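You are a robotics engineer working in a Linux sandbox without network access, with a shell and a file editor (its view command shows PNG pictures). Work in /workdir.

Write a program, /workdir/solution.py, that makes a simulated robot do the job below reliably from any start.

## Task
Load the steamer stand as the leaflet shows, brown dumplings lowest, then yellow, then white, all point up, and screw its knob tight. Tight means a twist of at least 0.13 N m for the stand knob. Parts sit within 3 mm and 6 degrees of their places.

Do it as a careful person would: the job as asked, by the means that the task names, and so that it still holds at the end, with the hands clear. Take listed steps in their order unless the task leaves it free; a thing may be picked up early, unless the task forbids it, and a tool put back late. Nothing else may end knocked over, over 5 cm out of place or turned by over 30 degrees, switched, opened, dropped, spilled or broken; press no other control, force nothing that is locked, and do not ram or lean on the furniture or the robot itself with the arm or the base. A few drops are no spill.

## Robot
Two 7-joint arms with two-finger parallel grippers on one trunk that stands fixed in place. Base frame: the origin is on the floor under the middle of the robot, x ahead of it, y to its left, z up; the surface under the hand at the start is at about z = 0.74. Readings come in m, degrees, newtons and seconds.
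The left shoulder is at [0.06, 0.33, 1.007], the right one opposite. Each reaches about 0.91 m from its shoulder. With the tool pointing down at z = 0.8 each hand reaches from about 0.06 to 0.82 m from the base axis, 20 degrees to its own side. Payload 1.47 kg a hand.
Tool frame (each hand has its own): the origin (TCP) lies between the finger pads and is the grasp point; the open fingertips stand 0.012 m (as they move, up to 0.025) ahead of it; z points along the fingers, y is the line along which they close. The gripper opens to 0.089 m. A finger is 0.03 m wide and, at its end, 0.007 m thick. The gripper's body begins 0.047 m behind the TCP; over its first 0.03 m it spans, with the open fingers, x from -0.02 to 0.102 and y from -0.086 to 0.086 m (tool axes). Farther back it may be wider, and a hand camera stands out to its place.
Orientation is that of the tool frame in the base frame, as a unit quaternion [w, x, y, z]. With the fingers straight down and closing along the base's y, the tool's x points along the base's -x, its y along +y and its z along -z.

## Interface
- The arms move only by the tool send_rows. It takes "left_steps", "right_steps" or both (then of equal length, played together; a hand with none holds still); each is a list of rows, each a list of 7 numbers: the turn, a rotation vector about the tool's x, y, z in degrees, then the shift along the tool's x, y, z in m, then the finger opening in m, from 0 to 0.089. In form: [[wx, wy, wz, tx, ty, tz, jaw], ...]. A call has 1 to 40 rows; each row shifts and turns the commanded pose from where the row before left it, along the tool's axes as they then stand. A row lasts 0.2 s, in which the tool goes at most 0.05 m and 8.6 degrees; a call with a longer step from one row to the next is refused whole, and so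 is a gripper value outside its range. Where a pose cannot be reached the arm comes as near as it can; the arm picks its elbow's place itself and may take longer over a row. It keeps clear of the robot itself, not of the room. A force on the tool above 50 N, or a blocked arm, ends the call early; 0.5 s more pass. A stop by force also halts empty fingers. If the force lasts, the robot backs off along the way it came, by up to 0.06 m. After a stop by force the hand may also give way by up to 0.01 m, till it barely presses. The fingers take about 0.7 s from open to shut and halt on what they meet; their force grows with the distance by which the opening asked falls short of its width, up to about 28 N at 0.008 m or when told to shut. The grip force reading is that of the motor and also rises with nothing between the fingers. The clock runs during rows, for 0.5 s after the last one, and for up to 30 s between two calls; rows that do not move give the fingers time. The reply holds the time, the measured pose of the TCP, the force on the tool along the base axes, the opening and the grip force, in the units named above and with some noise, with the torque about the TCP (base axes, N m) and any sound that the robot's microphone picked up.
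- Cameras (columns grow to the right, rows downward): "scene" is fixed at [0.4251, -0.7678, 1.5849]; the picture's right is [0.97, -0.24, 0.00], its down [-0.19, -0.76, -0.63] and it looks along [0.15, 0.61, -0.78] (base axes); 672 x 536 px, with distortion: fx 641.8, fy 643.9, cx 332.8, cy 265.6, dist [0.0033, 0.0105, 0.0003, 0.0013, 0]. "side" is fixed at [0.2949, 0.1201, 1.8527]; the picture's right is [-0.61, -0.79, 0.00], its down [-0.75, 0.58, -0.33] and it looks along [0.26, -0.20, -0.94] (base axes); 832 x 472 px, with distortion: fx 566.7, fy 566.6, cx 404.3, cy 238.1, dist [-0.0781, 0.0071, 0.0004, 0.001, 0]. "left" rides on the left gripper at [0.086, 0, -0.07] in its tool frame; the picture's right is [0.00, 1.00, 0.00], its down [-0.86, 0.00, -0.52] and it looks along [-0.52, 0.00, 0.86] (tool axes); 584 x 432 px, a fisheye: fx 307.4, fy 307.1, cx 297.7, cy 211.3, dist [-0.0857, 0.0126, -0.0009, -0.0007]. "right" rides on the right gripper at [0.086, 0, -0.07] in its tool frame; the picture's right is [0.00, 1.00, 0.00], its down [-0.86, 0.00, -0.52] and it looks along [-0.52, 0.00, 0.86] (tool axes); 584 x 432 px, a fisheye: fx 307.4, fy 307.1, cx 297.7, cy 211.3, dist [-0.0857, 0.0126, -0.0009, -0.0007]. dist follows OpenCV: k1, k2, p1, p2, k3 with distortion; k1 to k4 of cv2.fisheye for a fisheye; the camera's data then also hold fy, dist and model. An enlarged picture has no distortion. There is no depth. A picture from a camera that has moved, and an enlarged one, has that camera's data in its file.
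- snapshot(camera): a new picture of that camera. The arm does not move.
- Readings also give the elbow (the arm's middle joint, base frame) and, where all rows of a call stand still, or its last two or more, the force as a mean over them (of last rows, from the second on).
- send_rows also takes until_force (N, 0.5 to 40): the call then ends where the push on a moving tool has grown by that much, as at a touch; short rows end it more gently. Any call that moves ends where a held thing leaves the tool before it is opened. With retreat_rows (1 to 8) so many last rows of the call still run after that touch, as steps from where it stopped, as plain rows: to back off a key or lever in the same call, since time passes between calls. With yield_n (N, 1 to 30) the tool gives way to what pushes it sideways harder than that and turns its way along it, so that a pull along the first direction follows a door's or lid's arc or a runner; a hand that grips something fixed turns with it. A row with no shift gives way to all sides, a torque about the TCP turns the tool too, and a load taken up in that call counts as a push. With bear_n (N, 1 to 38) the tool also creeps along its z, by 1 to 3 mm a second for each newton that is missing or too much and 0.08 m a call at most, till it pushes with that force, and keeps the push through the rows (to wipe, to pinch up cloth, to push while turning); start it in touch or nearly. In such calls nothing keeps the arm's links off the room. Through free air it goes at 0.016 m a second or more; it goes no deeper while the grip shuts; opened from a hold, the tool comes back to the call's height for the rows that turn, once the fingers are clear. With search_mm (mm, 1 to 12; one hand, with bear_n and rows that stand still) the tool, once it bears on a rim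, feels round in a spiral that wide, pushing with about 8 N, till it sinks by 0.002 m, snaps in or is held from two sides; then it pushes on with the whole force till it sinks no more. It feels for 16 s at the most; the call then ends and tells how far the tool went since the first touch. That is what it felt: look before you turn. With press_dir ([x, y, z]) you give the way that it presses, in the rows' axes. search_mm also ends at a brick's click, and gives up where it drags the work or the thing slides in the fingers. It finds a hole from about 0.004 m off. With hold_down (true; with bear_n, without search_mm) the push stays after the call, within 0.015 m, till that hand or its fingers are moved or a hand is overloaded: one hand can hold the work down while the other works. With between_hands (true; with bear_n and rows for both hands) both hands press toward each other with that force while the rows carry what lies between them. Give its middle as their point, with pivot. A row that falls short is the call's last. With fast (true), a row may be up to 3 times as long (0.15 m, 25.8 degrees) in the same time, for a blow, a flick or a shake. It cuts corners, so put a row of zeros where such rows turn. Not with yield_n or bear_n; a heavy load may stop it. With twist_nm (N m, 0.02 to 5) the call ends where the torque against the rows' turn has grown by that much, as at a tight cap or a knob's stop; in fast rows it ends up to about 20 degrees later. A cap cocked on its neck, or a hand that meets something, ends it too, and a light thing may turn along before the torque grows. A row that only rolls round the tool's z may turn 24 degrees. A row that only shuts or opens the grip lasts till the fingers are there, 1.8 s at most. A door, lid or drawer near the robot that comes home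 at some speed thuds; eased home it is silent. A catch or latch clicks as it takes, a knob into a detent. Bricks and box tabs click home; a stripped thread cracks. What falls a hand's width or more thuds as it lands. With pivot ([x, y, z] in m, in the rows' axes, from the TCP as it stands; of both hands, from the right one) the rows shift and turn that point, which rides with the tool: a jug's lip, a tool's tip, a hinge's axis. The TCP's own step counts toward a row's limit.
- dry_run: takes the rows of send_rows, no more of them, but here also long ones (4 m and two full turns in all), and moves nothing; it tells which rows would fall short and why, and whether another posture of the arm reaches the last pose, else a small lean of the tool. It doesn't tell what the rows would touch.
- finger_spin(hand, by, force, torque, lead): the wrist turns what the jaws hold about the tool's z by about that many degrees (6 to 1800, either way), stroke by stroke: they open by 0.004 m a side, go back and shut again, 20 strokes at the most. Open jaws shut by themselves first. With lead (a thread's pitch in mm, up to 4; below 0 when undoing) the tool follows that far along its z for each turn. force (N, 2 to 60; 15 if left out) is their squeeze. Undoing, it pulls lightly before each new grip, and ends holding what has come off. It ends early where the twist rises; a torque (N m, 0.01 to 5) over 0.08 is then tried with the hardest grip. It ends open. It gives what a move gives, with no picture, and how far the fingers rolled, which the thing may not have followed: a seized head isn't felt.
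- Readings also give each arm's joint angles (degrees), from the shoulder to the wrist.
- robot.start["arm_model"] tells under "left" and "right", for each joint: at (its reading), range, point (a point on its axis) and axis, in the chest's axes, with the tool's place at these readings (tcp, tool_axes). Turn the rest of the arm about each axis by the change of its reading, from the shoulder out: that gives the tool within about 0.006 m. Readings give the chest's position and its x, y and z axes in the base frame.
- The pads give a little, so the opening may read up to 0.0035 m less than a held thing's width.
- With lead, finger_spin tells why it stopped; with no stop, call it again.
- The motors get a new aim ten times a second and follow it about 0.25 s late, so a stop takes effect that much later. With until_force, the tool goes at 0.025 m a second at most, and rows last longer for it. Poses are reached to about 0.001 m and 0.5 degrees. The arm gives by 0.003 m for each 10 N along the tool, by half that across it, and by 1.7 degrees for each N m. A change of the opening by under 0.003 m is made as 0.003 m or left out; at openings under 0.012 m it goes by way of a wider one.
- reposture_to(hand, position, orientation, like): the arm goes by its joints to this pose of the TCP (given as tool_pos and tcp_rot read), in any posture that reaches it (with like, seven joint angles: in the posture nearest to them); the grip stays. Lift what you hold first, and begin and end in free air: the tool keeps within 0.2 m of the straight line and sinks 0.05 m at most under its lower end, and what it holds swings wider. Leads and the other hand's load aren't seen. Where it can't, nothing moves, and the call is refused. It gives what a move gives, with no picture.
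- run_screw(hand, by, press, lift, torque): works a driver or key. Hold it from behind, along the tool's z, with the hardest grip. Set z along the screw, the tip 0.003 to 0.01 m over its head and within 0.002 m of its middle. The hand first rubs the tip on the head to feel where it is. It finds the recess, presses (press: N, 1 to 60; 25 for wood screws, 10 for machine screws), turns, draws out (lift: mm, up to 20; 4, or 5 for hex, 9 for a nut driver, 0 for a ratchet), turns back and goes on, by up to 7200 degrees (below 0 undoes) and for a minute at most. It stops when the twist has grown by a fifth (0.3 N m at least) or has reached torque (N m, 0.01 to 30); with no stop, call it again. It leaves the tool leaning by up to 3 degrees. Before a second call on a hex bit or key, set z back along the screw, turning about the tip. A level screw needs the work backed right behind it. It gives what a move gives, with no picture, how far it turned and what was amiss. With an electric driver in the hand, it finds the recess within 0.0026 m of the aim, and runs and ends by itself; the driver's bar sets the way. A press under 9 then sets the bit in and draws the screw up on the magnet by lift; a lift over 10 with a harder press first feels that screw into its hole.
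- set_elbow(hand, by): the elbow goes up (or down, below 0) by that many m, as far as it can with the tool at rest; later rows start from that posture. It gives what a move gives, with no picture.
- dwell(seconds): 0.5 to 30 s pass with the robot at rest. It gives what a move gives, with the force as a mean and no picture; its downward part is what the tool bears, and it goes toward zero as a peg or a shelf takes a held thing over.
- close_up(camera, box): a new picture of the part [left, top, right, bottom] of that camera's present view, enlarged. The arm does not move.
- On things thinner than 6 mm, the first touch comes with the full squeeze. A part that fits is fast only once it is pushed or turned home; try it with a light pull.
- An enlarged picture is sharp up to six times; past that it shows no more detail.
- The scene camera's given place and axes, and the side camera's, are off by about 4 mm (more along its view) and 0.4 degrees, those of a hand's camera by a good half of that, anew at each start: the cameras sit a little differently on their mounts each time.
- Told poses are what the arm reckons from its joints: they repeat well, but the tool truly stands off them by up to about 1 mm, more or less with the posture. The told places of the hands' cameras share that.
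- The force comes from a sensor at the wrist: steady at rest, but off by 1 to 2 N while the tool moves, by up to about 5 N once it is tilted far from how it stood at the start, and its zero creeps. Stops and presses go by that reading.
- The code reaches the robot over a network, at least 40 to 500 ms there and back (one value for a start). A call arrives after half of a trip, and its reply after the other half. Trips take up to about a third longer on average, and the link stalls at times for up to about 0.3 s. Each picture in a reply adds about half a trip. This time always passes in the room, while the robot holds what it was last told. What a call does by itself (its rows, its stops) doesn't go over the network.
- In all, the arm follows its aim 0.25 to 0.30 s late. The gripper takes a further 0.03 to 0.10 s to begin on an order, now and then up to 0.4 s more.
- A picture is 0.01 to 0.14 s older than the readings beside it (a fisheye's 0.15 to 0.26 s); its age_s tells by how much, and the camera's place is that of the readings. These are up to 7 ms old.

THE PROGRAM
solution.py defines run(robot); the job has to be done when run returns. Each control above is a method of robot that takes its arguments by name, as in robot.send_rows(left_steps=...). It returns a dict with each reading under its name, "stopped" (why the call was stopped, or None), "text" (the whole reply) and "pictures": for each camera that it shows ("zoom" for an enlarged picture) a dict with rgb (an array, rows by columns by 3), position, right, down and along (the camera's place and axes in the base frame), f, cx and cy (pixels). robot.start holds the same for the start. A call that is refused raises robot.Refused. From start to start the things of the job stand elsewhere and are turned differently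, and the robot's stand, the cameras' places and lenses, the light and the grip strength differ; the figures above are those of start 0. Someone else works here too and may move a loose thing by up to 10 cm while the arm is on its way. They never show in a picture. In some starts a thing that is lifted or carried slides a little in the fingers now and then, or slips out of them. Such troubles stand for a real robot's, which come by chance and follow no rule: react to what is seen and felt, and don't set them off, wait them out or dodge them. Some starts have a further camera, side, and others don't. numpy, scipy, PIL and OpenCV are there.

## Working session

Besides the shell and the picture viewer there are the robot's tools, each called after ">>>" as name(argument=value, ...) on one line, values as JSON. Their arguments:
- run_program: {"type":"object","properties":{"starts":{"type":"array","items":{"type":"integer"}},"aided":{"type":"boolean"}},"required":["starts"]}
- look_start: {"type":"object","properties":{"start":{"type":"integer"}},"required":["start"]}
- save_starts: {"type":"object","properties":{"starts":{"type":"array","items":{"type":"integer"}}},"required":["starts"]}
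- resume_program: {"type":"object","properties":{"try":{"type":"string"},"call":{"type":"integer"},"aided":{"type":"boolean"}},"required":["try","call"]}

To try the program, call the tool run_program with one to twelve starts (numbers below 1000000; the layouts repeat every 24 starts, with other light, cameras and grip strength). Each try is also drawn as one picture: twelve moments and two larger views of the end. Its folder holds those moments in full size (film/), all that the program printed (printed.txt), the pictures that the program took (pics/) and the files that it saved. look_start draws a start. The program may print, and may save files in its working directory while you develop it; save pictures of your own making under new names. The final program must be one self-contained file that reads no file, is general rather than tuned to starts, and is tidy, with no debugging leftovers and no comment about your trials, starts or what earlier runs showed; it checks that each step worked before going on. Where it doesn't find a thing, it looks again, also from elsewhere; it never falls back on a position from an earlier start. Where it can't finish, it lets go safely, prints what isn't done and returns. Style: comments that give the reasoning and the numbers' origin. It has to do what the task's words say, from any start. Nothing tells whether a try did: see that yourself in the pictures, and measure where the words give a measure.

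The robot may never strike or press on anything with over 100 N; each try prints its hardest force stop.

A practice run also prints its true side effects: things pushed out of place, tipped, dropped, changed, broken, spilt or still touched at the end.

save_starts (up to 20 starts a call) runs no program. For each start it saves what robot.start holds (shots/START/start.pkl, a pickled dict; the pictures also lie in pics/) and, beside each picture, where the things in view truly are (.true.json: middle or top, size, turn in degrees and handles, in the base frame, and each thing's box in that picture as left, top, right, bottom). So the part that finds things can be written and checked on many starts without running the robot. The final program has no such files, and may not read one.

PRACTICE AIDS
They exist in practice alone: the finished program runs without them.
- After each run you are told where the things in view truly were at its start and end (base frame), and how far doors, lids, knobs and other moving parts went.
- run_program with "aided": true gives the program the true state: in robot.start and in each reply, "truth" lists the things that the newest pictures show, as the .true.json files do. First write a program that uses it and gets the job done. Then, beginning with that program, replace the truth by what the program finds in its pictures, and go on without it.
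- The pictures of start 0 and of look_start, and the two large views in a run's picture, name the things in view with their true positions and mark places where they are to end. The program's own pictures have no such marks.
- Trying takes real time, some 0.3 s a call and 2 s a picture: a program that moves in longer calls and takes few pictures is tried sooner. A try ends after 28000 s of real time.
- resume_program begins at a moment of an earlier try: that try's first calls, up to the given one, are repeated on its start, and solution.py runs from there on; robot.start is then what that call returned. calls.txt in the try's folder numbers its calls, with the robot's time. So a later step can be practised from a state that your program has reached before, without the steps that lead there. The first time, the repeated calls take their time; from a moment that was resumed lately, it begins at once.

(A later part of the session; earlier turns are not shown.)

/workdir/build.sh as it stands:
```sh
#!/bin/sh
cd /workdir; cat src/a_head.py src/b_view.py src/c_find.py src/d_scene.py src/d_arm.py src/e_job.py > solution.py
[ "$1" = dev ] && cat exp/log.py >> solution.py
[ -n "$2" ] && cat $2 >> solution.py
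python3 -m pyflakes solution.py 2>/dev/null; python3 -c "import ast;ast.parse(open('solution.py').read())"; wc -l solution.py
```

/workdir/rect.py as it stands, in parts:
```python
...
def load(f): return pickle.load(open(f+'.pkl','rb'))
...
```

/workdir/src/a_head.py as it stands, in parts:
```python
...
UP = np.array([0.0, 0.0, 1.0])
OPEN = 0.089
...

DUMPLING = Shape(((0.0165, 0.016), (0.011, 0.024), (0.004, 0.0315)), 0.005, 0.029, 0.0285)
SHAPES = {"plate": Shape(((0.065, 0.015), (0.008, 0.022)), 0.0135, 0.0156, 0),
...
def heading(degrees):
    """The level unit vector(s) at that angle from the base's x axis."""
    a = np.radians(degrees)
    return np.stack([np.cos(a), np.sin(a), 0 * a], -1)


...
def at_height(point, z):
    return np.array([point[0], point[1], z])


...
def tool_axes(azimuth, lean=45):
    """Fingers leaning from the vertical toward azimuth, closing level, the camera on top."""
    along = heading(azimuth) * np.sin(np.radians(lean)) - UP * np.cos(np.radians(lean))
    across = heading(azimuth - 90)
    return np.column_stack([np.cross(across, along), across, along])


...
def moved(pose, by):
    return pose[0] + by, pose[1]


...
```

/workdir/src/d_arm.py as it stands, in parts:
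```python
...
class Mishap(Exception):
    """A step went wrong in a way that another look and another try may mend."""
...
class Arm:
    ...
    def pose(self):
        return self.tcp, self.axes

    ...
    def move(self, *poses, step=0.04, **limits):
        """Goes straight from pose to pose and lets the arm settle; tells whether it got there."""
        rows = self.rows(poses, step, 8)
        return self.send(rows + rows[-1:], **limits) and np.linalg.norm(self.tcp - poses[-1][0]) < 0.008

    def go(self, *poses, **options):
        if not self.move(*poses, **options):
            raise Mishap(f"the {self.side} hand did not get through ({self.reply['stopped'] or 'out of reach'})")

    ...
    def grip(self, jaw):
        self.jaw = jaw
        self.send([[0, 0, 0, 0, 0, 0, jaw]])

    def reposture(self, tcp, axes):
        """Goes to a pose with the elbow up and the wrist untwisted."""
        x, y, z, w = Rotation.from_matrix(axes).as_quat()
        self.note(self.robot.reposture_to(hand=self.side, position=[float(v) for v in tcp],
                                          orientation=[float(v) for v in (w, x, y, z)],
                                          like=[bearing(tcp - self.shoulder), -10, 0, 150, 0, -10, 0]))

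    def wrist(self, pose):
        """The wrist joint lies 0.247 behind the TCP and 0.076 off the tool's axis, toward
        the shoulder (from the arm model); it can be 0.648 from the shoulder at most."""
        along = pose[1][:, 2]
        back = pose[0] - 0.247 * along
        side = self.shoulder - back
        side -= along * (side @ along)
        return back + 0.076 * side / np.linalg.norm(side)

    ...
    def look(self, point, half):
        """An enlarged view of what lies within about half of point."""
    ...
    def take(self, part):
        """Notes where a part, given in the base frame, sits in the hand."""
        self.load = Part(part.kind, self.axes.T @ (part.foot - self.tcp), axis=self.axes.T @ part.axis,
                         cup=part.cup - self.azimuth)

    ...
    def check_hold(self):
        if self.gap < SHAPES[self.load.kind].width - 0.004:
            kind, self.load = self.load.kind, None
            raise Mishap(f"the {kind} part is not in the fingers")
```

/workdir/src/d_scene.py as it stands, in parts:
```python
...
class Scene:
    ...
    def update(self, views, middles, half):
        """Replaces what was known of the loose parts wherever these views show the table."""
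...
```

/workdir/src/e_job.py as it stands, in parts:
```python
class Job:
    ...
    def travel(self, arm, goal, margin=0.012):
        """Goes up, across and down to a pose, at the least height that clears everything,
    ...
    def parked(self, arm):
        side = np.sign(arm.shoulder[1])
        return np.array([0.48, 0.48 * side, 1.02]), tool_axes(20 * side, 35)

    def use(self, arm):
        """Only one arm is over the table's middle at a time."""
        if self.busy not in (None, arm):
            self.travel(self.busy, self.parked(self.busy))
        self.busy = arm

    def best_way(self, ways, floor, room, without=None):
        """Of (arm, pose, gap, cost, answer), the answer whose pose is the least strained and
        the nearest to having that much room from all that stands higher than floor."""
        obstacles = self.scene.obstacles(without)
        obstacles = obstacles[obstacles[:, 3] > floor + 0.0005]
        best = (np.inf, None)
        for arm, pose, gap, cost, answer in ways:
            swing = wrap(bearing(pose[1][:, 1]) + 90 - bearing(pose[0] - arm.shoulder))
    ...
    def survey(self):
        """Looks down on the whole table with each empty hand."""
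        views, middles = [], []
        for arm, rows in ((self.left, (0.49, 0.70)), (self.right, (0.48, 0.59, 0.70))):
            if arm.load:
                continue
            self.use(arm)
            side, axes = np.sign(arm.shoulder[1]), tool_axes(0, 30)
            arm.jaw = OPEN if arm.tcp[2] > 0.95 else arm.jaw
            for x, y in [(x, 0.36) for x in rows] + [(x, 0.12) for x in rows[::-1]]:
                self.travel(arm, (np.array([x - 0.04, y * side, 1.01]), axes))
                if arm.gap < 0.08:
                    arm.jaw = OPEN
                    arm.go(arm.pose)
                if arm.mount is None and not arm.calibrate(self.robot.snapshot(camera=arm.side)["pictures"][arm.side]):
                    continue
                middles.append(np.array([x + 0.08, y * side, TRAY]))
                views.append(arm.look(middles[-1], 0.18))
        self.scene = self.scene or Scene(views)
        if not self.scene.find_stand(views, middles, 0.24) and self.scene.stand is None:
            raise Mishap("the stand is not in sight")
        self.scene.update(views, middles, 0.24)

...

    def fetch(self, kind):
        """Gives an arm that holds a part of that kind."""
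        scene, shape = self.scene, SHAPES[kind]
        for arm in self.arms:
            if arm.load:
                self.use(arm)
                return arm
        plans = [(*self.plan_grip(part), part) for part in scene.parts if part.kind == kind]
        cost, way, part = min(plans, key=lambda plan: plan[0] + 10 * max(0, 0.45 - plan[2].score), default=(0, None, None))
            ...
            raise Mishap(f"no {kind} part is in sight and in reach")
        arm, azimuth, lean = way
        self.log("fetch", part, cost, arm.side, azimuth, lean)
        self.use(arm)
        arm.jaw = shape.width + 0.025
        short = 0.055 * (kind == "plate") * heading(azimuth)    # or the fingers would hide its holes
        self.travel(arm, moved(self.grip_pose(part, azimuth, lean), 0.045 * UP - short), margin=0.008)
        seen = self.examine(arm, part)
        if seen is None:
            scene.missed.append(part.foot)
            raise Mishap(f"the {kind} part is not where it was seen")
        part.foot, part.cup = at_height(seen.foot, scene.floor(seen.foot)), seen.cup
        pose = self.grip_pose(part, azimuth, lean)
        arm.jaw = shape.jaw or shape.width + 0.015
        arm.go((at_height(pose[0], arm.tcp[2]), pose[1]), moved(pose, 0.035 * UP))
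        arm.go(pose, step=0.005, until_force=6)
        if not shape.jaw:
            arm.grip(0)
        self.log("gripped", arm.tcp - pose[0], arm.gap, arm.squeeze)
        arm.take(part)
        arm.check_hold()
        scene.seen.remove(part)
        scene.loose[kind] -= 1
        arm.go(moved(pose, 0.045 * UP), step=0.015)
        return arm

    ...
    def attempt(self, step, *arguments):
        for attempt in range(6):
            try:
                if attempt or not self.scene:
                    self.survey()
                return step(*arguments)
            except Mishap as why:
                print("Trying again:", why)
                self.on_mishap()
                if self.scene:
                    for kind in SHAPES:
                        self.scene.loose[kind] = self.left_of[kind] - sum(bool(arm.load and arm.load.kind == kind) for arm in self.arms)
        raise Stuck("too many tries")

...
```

```bash
cd /workdir && cat src/b_view.py src/c_find.py
```

```text
class View:
    """A picture of a hand's camera, with that camera's pose in the base frame."""

    def __init__(self, picture, place, axes):
        self.picture, self.place, self.axes = picture, np.asarray(place), np.asarray(axes)
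        self.rgb = picture["rgb"].astype(np.float32)
        self.free = np.ones(self.rgb.shape[:2], np.uint8)

    def pixels(self, points):
        x, y, z = np.moveaxis((points - self.place) @ self.axes, -1, 0)
        lens = self.picture
        if lens.get("model") == "fisheye":
            off = np.maximum(np.hypot(x, y), 1e-9)
            angle = np.arctan2(off, z)
            gain = angle * np.polyval(np.r_[lens["dist"][::-1], 1], angle ** 2) / off
        else:
            gain = 1 / np.maximum(z, 1e-3)
        return np.stack([lens["f"] * gain * x + lens["cx"],
                         lens.get("fy", lens["f"]) * gain * y + lens["cy"]], -1)

    def sample(self, points, image=None):
        """The colours (or another image's values) at a 2-D array of points."""
        where = self.pixels(points).astype(np.float32)
        return cv2.remap(self.rgb if image is None else image, where, None, cv2.INTER_LINEAR)

    def detail(self, point):
        """Pixels per metre of a level plane at that point."""
        a, b, c = self.pixels(point + np.array([[0, 0, 0], [MM, 0, 0], [0, MM, 0]]))
        return np.sqrt(abs(np.linalg.det([b - a, c - a]))) / MM

    def slide(self, point, z):
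        """Where the line of sight to a point meets the height z."""
        return self.place + (point - self.place) * (z - self.place[2]) / (point[2] - self.place[2])

    def hide_hand(self, tcp, axes, gap):
        """Marks the fingers and the body as telling nothing about the table."""
        corners = np.array(list(np.ndindex(2, 2, 2)))
        for low, high in np.delete(hand_boxes(gap), 2, 0):
            low[2] = max(low[2], -0.075)    # what lies farther back is out of sight
            if low[2] < high[2]:
                outline = self.pixels(tcp + (low + corners * (high - low)) @ axes.T)
                cv2.fillConvexPoly(self.free, cv2.convexHull(outline.astype(np.int32)), 0)
        margin = 2 * int(self.picture["f"] * 0.008) + 3
        self.free = cv2.erode(self.free, np.ones((margin, margin), np.uint8), borderValue=0)


def camera_axes(picture):
    return np.column_stack([picture["right"], picture["down"], picture["along"]])


def fit_mount(view, gap):
    """The camera's true place in the tool frame (in which view is given), or None.

    The told place is some 2 mm off, too much for a 7 mm bore on a 6 mm rod. The black
    fingers stand at a known place, so the camera is shifted till their outline fits.
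    """
    y, z = gap / 2 + 0.0005, finger_reach(gap)
    edges = [((-0.0158, y, z - 0.034), (-0.0158, y, z - 0.002), 20),    # the pad's lower edge
             ((-0.0138, y, z), (0.0112, y, z), 20),                     # its front edge
             ((0.0142, y + 0.003, z), (0.0142, y + 0.006, z), 6)]       # the finger's tip
    points, ways = [], []
    for side in (-1, 1):
        for a, b, count in edges:
            line = np.linspace(a, b, count) * (1, side, 1)
            points += list(line)
            ways += [side * (line[1] - line[0])] * count
    points, ways = np.array(points), np.array(ways)
    grey = cv2.GaussianBlur(view.rgb.mean(2), (0, 0), 0.7)
    shift = np.zeros(3)
    for reach in (14, 6, 3):    # pixels, of which a millimetre has about three
        seen = view.pixels(points - shift * MM)
        way = view.pixels(points - shift * MM + 0.1 * ways) - seen
        out = way[:, ::-1] * (1, -1) / np.linalg.norm(way, axis=1, keepdims=True)
        steps = np.arange(-reach, reach, 0.25)
        across = (seen[:, None] + steps[:, None] * out[:, None]).astype(np.float32)
        rise = np.gradient(cv2.remap(grey, across, None, cv2.INTER_LINEAR), axis=1)
        found = seen + steps[rise.argmax(1), None] * out
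        fit = least_squares(lambda s: ((view.pixels(points - s * MM) - found) * out).sum(1),
                            shift, loss="cauchy", f_scale=reach / 8)
        shift = fit.x
    return view.place + shift * MM if np.mean(abs(fit.fun) < 1) > 0.75 else None


class Patch:
    """A square of a level plane, redrawn from a view as if seen from straight above."""

    def __init__(self, view, middle, half, scale=None):
        self.view, self.middle = view, np.asarray(middle, float)
        self.scale = scale or view.detail(self.middle)
        self.half = int(half * self.scale)
        rows, cols = np.mgrid[:2 * self.half + 1, :2 * self.half + 1]
        self.points = self.point(cols, rows)
        shrink = view.detail(self.middle) / self.scale
        self.rgb = view.sample(self.points, cv2.GaussianBlur(view.rgb, (0, 0), max(0.3, shrink / 2 - 0.2)))
        self.free = cv2.erode(view.sample(self.points, view.free), np.ones((5, 5), np.uint8)).astype(np.float32)
        # Shadows and glints make contrast and its sign worthless here, so an edge counts
        # by its direction alone (doubled, as a complex number) once it is above the grain.
        smooth = cv2.GaussianBlur(self.rgb, (0, 0), 1.0)
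        slope = np.gradient(smooth, axis=1) + 1j * np.gradient(smooth, axis=0)
        power = (abs(slope) ** 2).sum(2)
        grain = np.percentile(power[self.free > 0], 30) if self.free.any() else 1
        self.edges = self.free * (slope ** 2).sum(2) / (power + 12 * grain + 0.1)

    def point(self, col, row):
        col, row = np.asarray(col, float), np.asarray(row, float)
        return self.middle + np.stack([col - self.half, row - self.half, 0 * col], -1) / self.scale

    def band(self, inner, outer):
        """Weights of a ring-shaped filter, and the angle of each of its pixels."""
        n = int(outer * self.scale) + 2
        offset = (np.arange(-n, n + 1) + 1j * np.arange(-n, n + 1)[:, None])
        off = abs(offset)
        weight = np.clip(np.minimum(off - inner * self.scale, outer * self.scale - off) + 1, 0, 1)
        return weight / weight.sum(), np.angle(offset)

    def gather(self, image, kernel):
        return cv2.filter2D(np.float32(image), -1, np.float32(kernel), borderType=cv2.BORDER_CONSTANT)

    def roundness(self, inner, outer=None, least=0.6, strict=0):
        """For each pixel, the share of a ring round it that is edges running along the ring.
        Straight edges, which touch any ring somewhere, count against it by strict."""
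        weight, angle = self.band(inner, outer or inner)
        total = (self.gather(self.edges.real, weight * np.cos(2 * angle))
                 + self.gather(self.edges.imag, weight * np.sin(2 * angle)))
        if strict:
            total -= strict * np.hypot(self.gather(self.edges.real, weight), self.gather(self.edges.imag, weight))
        return total / np.maximum(self.gather(self.free, weight), least)

    def peaks(self, score, least, spacing):
        """The local maxima of a score as (point, score), best first."""
        top = ndimage.maximum_filter(score, 2 * int(spacing * self.scale) + 1)
        rows, cols = np.nonzero((score == top) & (score > least))
        found = []
        for row, col in zip(rows, cols):
            near = np.s_[max(row - 2, 0):row + 3, max(col - 2, 0):col + 3]
            weight = np.maximum(score[near] - 0.8 * score[row, col], 0)
            found.append((np.tensordot(weight, self.points[near], 2) / weight.sum(), score[row, col]))
        return sorted(found, key=lambda peak: -peak[1])

    def best(self, score, within):
        """The highest peak of a score near the patch's middle, as (point, score)."""
        peaks = self.peaks(score, 0, MM)
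        return next((peak for peak in peaks if apart(peak[0], self.middle) < within), (self.middle, 0))


@dataclass(eq=False)
class Part:
    kind: str
    foot: np.ndarray        # the middle of its underside
    score: float = 1.0      # how surely it was seen
    axis: np.ndarray = field(default_factory=UP.copy)
    cup: float = 0.0        # of a plate: the bearing of one of its cups

    @property
    def radius(self):
        return SHAPES[self.kind].steps[0][0]


# A plate's twelve steam holes lie in three diamonds between the cups; as complex numbers,
# for a cup in the direction 0 (radii and angles measured in pictures from above).
HOLES = np.array([radius * MM * np.exp(1j * np.radians(group + side))
                  for group in (60, 180, 300) for radius, side in ((34, 0), (56, 0), (46, -9), (46, 9))])


def find_holes(patch):
    """The dark dots of a steam hole's size, 4.5 mm, as complex numbers."""
    grey = patch.rgb.mean(2)
    inside = patch.gather(grey, patch.band(0, 1.3 * MM)[0])
    around = patch.gather(grey, patch.band(3.2 * MM, 3.6 * MM)[0])
    score = patch.roundness(2.25 * MM, least=0.9) * (inside < 0.92 * around)
    return np.array([complex(*point[:2]) for point, _ in patch.peaks(score, 0.4, 2 * MM)[:200]])


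def fit_plate(patch, middle, pose, seen, model):
    """A plate's place and lean from the perspective of its holes."""
    pixels = patch.view.pixels(np.column_stack([seen.real, seen.imag, np.full(len(seen), patch.middle[2])]))
    holes = np.column_stack([model.real, model.imag, np.zeros(len(model))])

    def misfit(p):    # few holes tell little about the lean, which is then taken as level
        points = p[:3] * MM + holes @ (turn([*p[3:5], 0]) @ turn(UP * p[5])).T
        return np.r_[(patch.view.pixels(points) - pixels).ravel(), 0.1 * p[3:5]]

    p = least_squares(misfit, [middle.real / MM, middle.imag / MM, patch.middle[2] / MM, 0, 0,
                               np.degrees(np.angle(pose))], loss="soft_l1").x
    axis = turn([*p[3:5], 0])[:, 2]
    return Part("plate", p[:3] * MM - FACE * axis, len(seen) / 12, axis, p[5])


def find_plates(patch, slack=1.5 * MM):
    """The plates whose faces lie about in the patch's plane. Their shiny outlines mislead,
    so they are found by the pattern of their holes."""
    dots, plates = find_holes(patch), []
    while len(dots) >= 6:
        span = dots[None, :] - dots[:, None]
        best = (0,)
        for inner, outer in zip(*np.nonzero(abs(abs(span) - 22 * MM) < 2 * MM)):
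            pose = span[inner, outer] / (HOLES[1] - HOLES[0])
            pose /= abs(pose)
            middle = (dots[inner] + dots[outer] - pose * (HOLES[0] + HOLES[1])) / 2
            for reach in (5 * slack, 2 * slack, slack):
                off = abs(middle + pose * HOLES[:, None] - dots)
                hits = off.min(1) < reach
                seen, model = dots[off.argmin(1)[hits]], HOLES[hits]
                if len(seen) < 5:
                    break
                pose = np.vdot(model - model.mean(), seen) / np.sum(abs(model - model.mean()) ** 2)
                middle = seen.mean() - pose * model.mean()
            if len(seen) > best[0] and abs(abs(pose) - 1) < 0.06:
                best = (len(seen), middle, pose, seen, model)
        if best[0] < 6:
            break
        _, middle, pose, seen, model = best
        plates.append(fit_plate(patch, middle, pose, seen, model))
        dots = dots[abs(dots - middle) > 0.062]
    return plates


def tint(rgb):
    """Logarithms of red over green and of green over blue, which shade hardly changes."""
    red, green, blue = np.log(np.moveaxis(rgb, -1, 0) + 5)
    return red - green, green - blue


def ring_of(middle, inner, outer):
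    return middle + np.linspace(inner, outer, 12)[:, None, None] * heading(np.arange(0, 360, 7.5))


def kind_of(view, middle):
    """What a round thing of a dumpling's size is, going by its colour, or None.

    Over many lights: white has both tints within 0.2 of 0, yellow has 0.75 and more green
    over blue, brown 0.17 and more red over green; the tray and the mat have less red.
    """
    red, yellow = tint(np.median(view.sample(ring_of(middle, 2 * MM, 12 * MM)), (0, 1)))
    rim = view.sample(ring_of(middle, 12.5 * MM, 14 * MM)).mean(2)    # the knob's top may glint
    dark = np.percentile(rim, 30) < 0.55 * np.percentile(view.rgb.mean(2), 60)
    if yellow > 0.62 and red > -0.05:
        return "yellow"
    if red > 0.16:
        return "brown"
    if dark:
        return "knob" if red > -0.3 and yellow < 0.3 else None
    return "white" if red > -0.14 and -0.08 < yellow < 0.3 else None


def find_parts(view, middle, half):
    """The dumplings, sleeves and knobs that seem to stand on the table or the trays."""
    found = []
    patch = Patch(view, at_height(middle, TRAY + 0.009), half, 1400)
    for place, score in patch.peaks(patch.roundness(15.3 * MM, 16.3 * MM, 0.8, strict=0.7), 0.25, 0.012):
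        found.append(Part(kind_of(view, place), at_height(place, TRAY), score))
    patch = Patch(view, at_height(middle, TRAY + 0.022), half, 1400)
    rings = np.minimum(patch.roundness(8 * MM, least=0.8, strict=0.3), patch.roundness(3.5 * MM, 4 * MM, 0.8))
    for place, score in patch.peaks(rings, 0.3, 0.012):
        red, yellow = tint(np.median(view.sample(ring_of(place, 5 * MM, 7 * MM)), (0, 1)))
        if abs(red) < 0.15 and abs(yellow) < 0.2:
            found.append(Part("sleeve", at_height(place, TRAY), score))
    return [part for part in found if part.kind]


def find_ring(view, near, within, *radii, scale=3000):
    """The middle of level concentric rings of these radii, and how well they show."""
    patch = Patch(view, near, within + max(radii) + 0.003, scale)
    return patch.best(np.mean([patch.roundness(radius, strict=0.3) for radius in radii], 0), within)


def find_rod(view, near, within):
    """The middle of the rod's tip, and how well it shows. Its turned face glints as a star of
    edges that run outward; 1.7 mm lower, under the chamfer, the rod has its full 6 mm."""
    face, shank = (Patch(view, near - depth * UP, within + 0.006, 7000) for depth in (0, 1.7 * MM))
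    star = -face.roundness(0.5 * MM, 1.6 * MM, strict=-0.5)
    return face.best((star + shank.roundness(3 * MM)) / 2, within)


def find_point(view, band, within=0.012):
    """Where the pleats of a dumpling meet, given the middle of its widest band, and how
    clearly: seen from there, its shading changes in sharp steps."""
    patch = Patch(view, band, within + 0.011, 5000)
    grey = np.log(cv2.GaussianBlur(patch.rgb.mean(2), (0, 0), 0.8) + 10)
    body = np.float32(apart(patch.points, band) < 0.0145) * patch.free
    steps = np.arange(-within, within, 0.4 * MM)
    tries = np.stack(np.meshgrid(steps, steps), -1).reshape(-1, 1, 2)
    total, count = 0, 0
    for radius in np.arange(2.5, 10, 0.5) * MM:
        where = np.float32((tries + radius * heading(np.arange(0, 365, 5))[:, :2]) * patch.scale + patch.half)
        inside = cv2.remap(body, where, None, cv2.INTER_LINEAR)
        inside = inside[:, 1:] * inside[:, :-1]
        total += inside * np.clip(np.diff(cv2.remap(grey, where, None, cv2.INTER_LINEAR), axis=1), -0.15, 0.15)
        count += inside
    sharp = np.sqrt(((total / (count + 3)) ** 2).sum(1))
    return band + np.r_[tries[sharp.argmax(), 0], 0], sharp.max() / np.percentile(sharp, 90)


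def find_dumpling(view, foot, within):
    """The dumpling that stands, more or less upright, near foot. Its band is 32 mm wide
    10 mm over the underside, and its point lies 21.5 mm from the band's middle."""
    band, score = find_ring(view, foot + 0.010 * UP, within, 15.3 * MM, 15.9 * MM)
    sight, clear = find_point(view, band)
    point = view.slide(sight, band[2] + 0.0215)
    for _ in range(3):    # a leaning point is lower
        point = view.slide(sight, band[2] + np.sqrt(max(0.0215 ** 2 - apart(point, band) ** 2, 0)))
    axis = (point - band) / np.linalg.norm(point - band)
    part = Part(kind_of(view, band), band - 0.010 * axis, score, axis)
    part.clear = clear
    return part


def find_upright(view, kind, foot, within):
    """The sleeve or the knob near foot, by the rings of its top."""
    height = SHAPES[kind].steps[-1][1]
    radii = (8 * MM, 3.5 * MM, 4.5 * MM) if kind == "sleeve" else (12 * MM, 14.5 * MM)
    top, score = find_ring(view, foot + height * UP, within, *radii)
    return Part(kind, top - height * UP, score)


def chart(views, z, test, bridge=1):
    """The points of a level grid over the table that pass a colour test in nearly all views
    of them, as one array for each large connected region. What stands higher drops out,
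    since each view throws it onto another place."""
    grid = np.stack(np.meshgrid(np.arange(0.35, 1.1, 0.002), np.arange(-0.7, 0.7, 0.002), z), -1)[:, :, 0]
    seen = [view.sample(grid, view.free) > 0 for view in views]
    votes = [free & test(view.sample(grid, cv2.blur(view.rgb, (3, 3)))) for view, free in zip(views, seen)]
    passed = ndimage.binary_opening(sum(votes) > 0.7 * sum(seen), iterations=2)
    regions, count = ndimage.label(ndimage.binary_dilation(passed, iterations=bridge))
    regions = [grid[passed & (regions == k + 1)] for k in range(count)]
    return [region for region in regions if len(region) > 4000]


def find_trays(views):
    """The corners of each tray's rim."""
    def blue_or_green(rgb):
        red, yellow = tint(rgb)
        return (red + yellow < -0.18) | (red < -0.18)
    return [cv2.boxPoints(cv2.minAreaRect(np.float32(region[:, :2])))
            for region in chart(views, RIM, blue_or_green, bridge=15)]


def find_table(views):
    """The corners (low, high) of the wood that was seen."""
    def wood(rgb):
        red, yellow = tint(rgb)
        return (red > 0.17) & (yellow < 0.7)
    return np.percentile(max(chart(views, TABLE, wood, bridge=15), key=len)[:, :2], (0.2, 99.8), axis=0)


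def find_leaflet(views):
    """The ends (right, left) of the leaflet's front foot, or None."""
    def paper(rgb):
        red, yellow = tint(rgb)
        return (abs(red) < 0.17) & (abs(yellow - 0.08) < 0.2)
    def behind(region):
        return np.sum((region[:, 0] > 0.75) & (abs(region[:, 1]) < 0.35))
    region = max(chart(views, TABLE, paper), key=behind, default=None)
    if region is None or behind(region) < 2000:
        return None
    y = np.unique(region[:, 1])
    x = ndimage.minimum(region[:, 0], np.searchsorted(y, region[:, 1]), np.arange(len(y)))
    slope, offset = siegelslopes(x, y)
    straight = y[abs(x - offset - slope * y) < 0.008]
    return np.array([[offset + slope * end, end, TABLE] for end in (straight.min(), straight.max())])
```

```bash
cd /workdir; nproc; free -g | head -2
```

```text
2
               total        used        free      shared  buff/cache   available
Mem:               3           0           3           0           0           3
```

```bash
cd /workdir && ls runs | tr '\n' ' ' | cut -c1-1500; echo; python3 - <<'E'
import pickle,glob,numpy as np
np.set_printoptions(precision=2,suppress=True,linewidth=200)
for f in sorted(glob.glob('runs/019_start27/v*.pkl'))[10:60]:
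    d=pickle.load(open(f,'rb')); s=d['side']
    print(f[17:-4],s[0],np.round(d['read'][s+'_joint angles']).astype(int),np.array(d['read'][s+'_elbow']),d['tcp'])
st=pickle.load(open('shots/0/start.pkl','rb')); print(st['arm_model']['right'])
E
```

```text
001_start0 004_start0 005_start0 006_start0 007_start0 008_start0 009_start0 010_start0 011_start0 012_start0 013_start0 014_start1 014_start4 015_start4 016_start0 016_start26 016_start3 016_start32 016_start33 016_start35 016_start37 016_start38 016_start5 016_start6 017_start35 018_start24 018_start26 019_start24 019_start26 019_start27 019_start33 020_start33 021_start33 022_start26 022_start27 022_start33 023_start26 023_start33 024_start26 024_start27 024_start33 025_start26 025_start29 025_start33 026_start26 026_start28 026_start29 026_start30 026_start31 026_start33 

v011_examine l [ 109  -32 -120  148   -3  -22  -39] [0.16 0.48 1.24] [0.57 0.37 0.83]
v012_see_load l [158 -26 -93 129  88 -46 -79] [0.2  0.33 1.27] [0.47 0.01 0.96]
v013_thread l [158 -26 -93 129  88 -46 -79] [0.2  0.33 1.27] [0.47 0.01 0.96]
v014_examine r [-13  17  25 158  10 -39 -12] [ 0.19 -0.34  1.27] [ 0.53 -0.25  0.82]
v015_see_stack r [ 99  77 -75  79  28  72  90] [ 0.07 -0.04  1.06] [0.52 0.07 0.84]
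v016_see_stack r [ 98  78 -76  78  29  73  89] [ 0.07 -0.04  1.06] [0.52 0.07 0.84]
v017_examine r [ 14  37   4 116   8 -18  -8] [ 0.27 -0.27  1.21] [ 0.7  -0.14  0.82]
v018_see_stack r [-34  78  76  79 -28  73 -90] [ 0.33 -0.45  1.06] [ 0.61 -0.09  0.84]
v019_see_stack r [-34  77  75  80 -28  72 -90] [ 0.33 -0.45  1.06] [ 0.61 -0.09  0.84]
v020_examine r [  7  24  44 154  69 -56 -19] [ 0.21 -0.28  1.26] [ 0.44 -0.18  0.82]
v021_see_stack r [ -9  20  47 155  22 -37 -26] [ 0.2  -0.31  1.27] [ 0.47 -0.07  0.84]
v022_see_stack r [ -8  20  47 155  23 -38 -26] [ 0.2  -0.31  1.27] [ 0.47 -0.07  0.84]
v023_examine r [-35  20  32 152  17 -36 -19] [ 0.19 -0.39  1.27] [ 0.55 -0.4   0.83]
v024_see_load r [ 11   1  21 143   0  -8   0] [ 0.11 -0.3   1.3 ] [ 0.53 -0.04  0.95]
v025_thread r [ 11   1  21 143   0  -8   0] [ 0.11 -0.3   1.3 ] [ 0.53 -0.04  0.95]
v026_examine l [ 159  -49 -115  132   62  -66  -53] [0.3  0.37 1.18] [0.56 0.17 0.83]
v027_see_load l [101 -16 -64 142  53   1 -74] [0.12 0.38 1.3 ] [0.5  0.05 0.95]
v028_thread l [101 -16 -64 142  53   1 -74] [0.12 0.38 1.3 ] [0.5  0.05 0.95]
v029_examine r [ 43  20 -29 155 -13 -38  15] [ 0.18 -0.25  1.27] [ 0.53 -0.18  0.82]
v030_see_stack r [ 99  75 -79  77  28  76  87] [ 0.07 -0.04  1.07] [0.52 0.07 0.88]
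v031_see_stack r [ 98  76 -79  77  28  77  86] [ 0.07 -0.04  1.07] [0.52 0.07 0.88]
v032_examine r [ 39  36 -41 132  14 -18  25] [ 0.24 -0.23  1.22] [ 0.65 -0.41  0.82]
v033_see_stack r [-40  83  88  84 -39  75 -77] [ 0.32 -0.48  1.04] [ 0.61 -0.09  0.88]
v034_see_stack r [-40  84  88  84 -40  75 -76] [ 0.32 -0.48  1.04] [ 0.61 -0.09  0.88]
v035_examine r [-116   70   76  156  -71   24  -31] [-0.02 -0.6   1.09] [ 0.44 -0.33  0.82]
v036_see_stack r [ -65   59   92  147 -120   42   77] [ 0.21 -0.53  1.16] [ 0.47 -0.07  0.88]
v037_see_stack r [ -65   58   92  146 -118   41   76] [ 0.21 -0.53  1.17] [ 0.47 -0.07  0.88]
v038_examine r [-112   63   86  156 -134   44   83] [ 0.01 -0.59  1.14] [ 0.49 -0.4   0.83]
v039_see_load r [ -59   46   94  134 -101   34   69] [ 0.21 -0.48  1.21] [ 0.52 -0.04  0.95]
v040_thread r [ -59   46   94  134 -101   34   69] [ 0.21 -0.48  1.21] [ 0.52 -0.04  0.95]
v041_survey l [ 12 -39 -16 154 -15  35   6] [-0.08  0.37  1.27] [0.45 0.36 1.01]
v042_survey l [ 20   6 -24 116   7  30  -8] [0.14 0.32 1.29] [0.66 0.36 1.01]
v043_survey l [ 36  13 -16 106 -13  34  30] [0.16 0.27 1.28] [0.66 0.12 1.01]
v044_survey l [ 45 -23 -10 141 -32  41  55] [0.02 0.38 1.3 ] [0.45 0.12 1.01]
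v045_see_load r [ -58   45   94  133 -102   33   70] [ 0.21 -0.48  1.21] [ 0.52 -0.04  0.95]
v046_thread r [ -58   45   94  133 -102   33   70] [ 0.21 -0.48  1.21] [ 0.52 -0.04  0.95]
v047_survey l [ 34 -46 -36 152 -39  42  24] [-0.07  0.46  1.24] [0.45 0.36 1.01]
v048_survey l [ 60  12 -65 115  24  32 -19] [0.14 0.28 1.29] [0.66 0.36 1.01]
v049_survey l [ 78  25 -64 105  20  36   9] [0.14 0.2  1.26] [0.66 0.12 1.01]
v050_survey l [ 158   38 -128  142   24   38   14] [-0.07  0.23  1.26] [0.45 0.12 1.01]
v051_see_load r [ -58   44   93  133 -101   32   70] [ 0.21 -0.47  1.22] [ 0.52 -0.04  0.95]
v052_thread r [ -58   44   93  133 -101   32   70] [ 0.21 -0.47  1.22] [ 0.52 -0.04  0.95]
v053_survey l [ 143   43 -150  152   38   41  -33] [-0.06  0.21  1.25] [0.45 0.36 1.01]
v054_survey l [ 124   -9 -126  115  -10   30    4] [0.14 0.37 1.29] [0.66 0.36 1.01]
v055_survey l [ 156  -19 -128  103  -41   42   48] [0.19 0.35 1.27] [0.66 0.12 1.01]
v056_survey l [ 160   36 -130  142   20   37   17] [-0.06  0.24  1.26] [0.45 0.12 1.01]
v057_see_load r [ -58   43   92  133 -101   30   71] [ 0.21 -0.47  1.22] [ 0.52 -0.04  0.95]
v058_thread r [ -58   43   92  133 -101   30   71] [ 0.21 -0.47  1.22] [ 0.52 -0.04  0.95]
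v059_survey l [ 142   43 -150  152   40   42  -34] [-0.06  0.21  1.25] [0.45 0.36 1.01]
v060_survey l [ 120  -10 -122  115  -13   30    6] [0.14 0.37 1.29] [0.66 0.36 1.01]
{'at': [-73.14, -34.98, 56.5, 116.77, 28.62, 85.0, 155.15], 'range': [[-175.0, 175.0], [-116.0, 118.0], [-175.0, 175.0], [-3.0, 181.0], [-175.0, 175.0], [-95.0, 178.0], [-175.0, 175.0]], 'point': [[0.06, -0.33, 0.0], [0.06, -0.33, 0.0], [0.0113, -0.1692, 0.2401], [0.0601, -0.1793, 0.2567], [0.3908, -0.291, 0.2948], [0.3908, -0.291, 0.2948], [0.4598, -0.3229, 0.1978]], 'axis': [[0.0, 0.0, 1.0], [0.957, 0.29, 0.0], [-0.1663, 0.5487, 0.8193], [0.3301, 0.8139, -0.4781], [0.9045, -0.4176, -0.0865], [0.4191, 0.9079, -0.001], [0.0001, -0.0011, -1.0]], 'slides': [False, False, False, False, False, False, False], 'tcp': [0.4598, -0.3231, 0.048], 'tool_axes': [[-1.0, -0.0013, -0.0001], [-0.0013, 1.0, -0.0011], [0.0001, -0.0011, -1.0]]}
```

```bash
cd /workdir && python3 - <<'E'
import re
p='src/a_head.py'; s=open(p).read()
s=s.replace("0.005, 0.029, 0.0285)","0.005, 0.0295, 0.029)")
open(p,'w').write(s)
p='src/e_job.py'; s=open(p).read()
s=s.replace("""        arm.jaw = shape.jaw or shape.width + 0.015
        arm.go((at_height(pose[0], arm.tcp[2]), pose[1]), moved(pose, 0.035 * UP))
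        arm.go(pose, step=0.005, until_force=6)
        if not shape.jaw:
            arm.grip(0)
        self.log("gripped", arm.tcp - pose[0], arm.gap, arm.squeeze)
        arm.take(part)
        arm.check_hold()
""","""        arm.jaw = shape.width + 0.015
        arm.go((at_height(pose[0], arm.tcp[2]), pose[1]), moved(pose, 0.035 * UP))
        try:
            arm.go(pose, step=0.005, until_force=4)
            arm.grip(shape.jaw)
            self.log("gripped", arm.tcp - pose[0], arm.gap, arm.squeeze)
            arm.take(part)
            arm.check_hold()
        except Mishap:
            arm.grip(shape.width + 0.015)
            arm.move(moved(pose, 0.045 * UP), step=0.015)
            raise
""")
s=s.replace("""        if self.busy not in (None, arm):
            self.travel(self.busy, self.parked(self.busy))
        self.busy = arm
""","""        if self.busy not in (None, arm):
            self.park(self.busy)
        if arm and not arm.load and arm.twisted():
            self.park(arm)
        self.busy = arm

    def park(self, arm):
        self.travel(arm, self.parked(arm))
        if not arm.load and max(abs(arm.joints[2]), abs(arm.joints[4])) > 20:
            arm.reposture(*self.parked(arm))
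""")
s=s.replace("""            self.use(arm)
            side, axes""","""            self.use(arm)
            self.park(arm)
            side, axes""")
s=s.replace("""        if seen is None:
            scene.missed.append(part.foot)
            raise Mishap(f"the {kind} part is not where it was seen")
""","""        if seen is None:
            scene.missed.append(part.foot)
            arm.jaw = OPEN
            self.travel(arm, (at_height(part.foot - 0.1 * heading(azimuth), 0.98), tool_axes(azimuth, 30)))
            scene.update([arm.look(part.foot, 0.15)], [part.foot], 0.17)
            if again:
                return self.fetch(kind, False)
            raise Mishap(f"the {kind} part is not where it was seen")
""").replace("def fetch(self, kind):","def fetch(self, kind, again=True):")
open(p,'w').write(s)
p='src/d_arm.py'; s=open(p).read()
s=s.replace("""    def wrist(self, pose):""","""    def twisted(self):
        return max(abs(self.joints[2]), abs(self.joints[4])) > 60

    def wrist(self, pose):""")
open(p,'w').write(s)
E
sed -i 's/for attempt in range(6):/for attempt in range(3):/' src/e_job.py
./build.sh dev
```

```text
1205 solution.py
```

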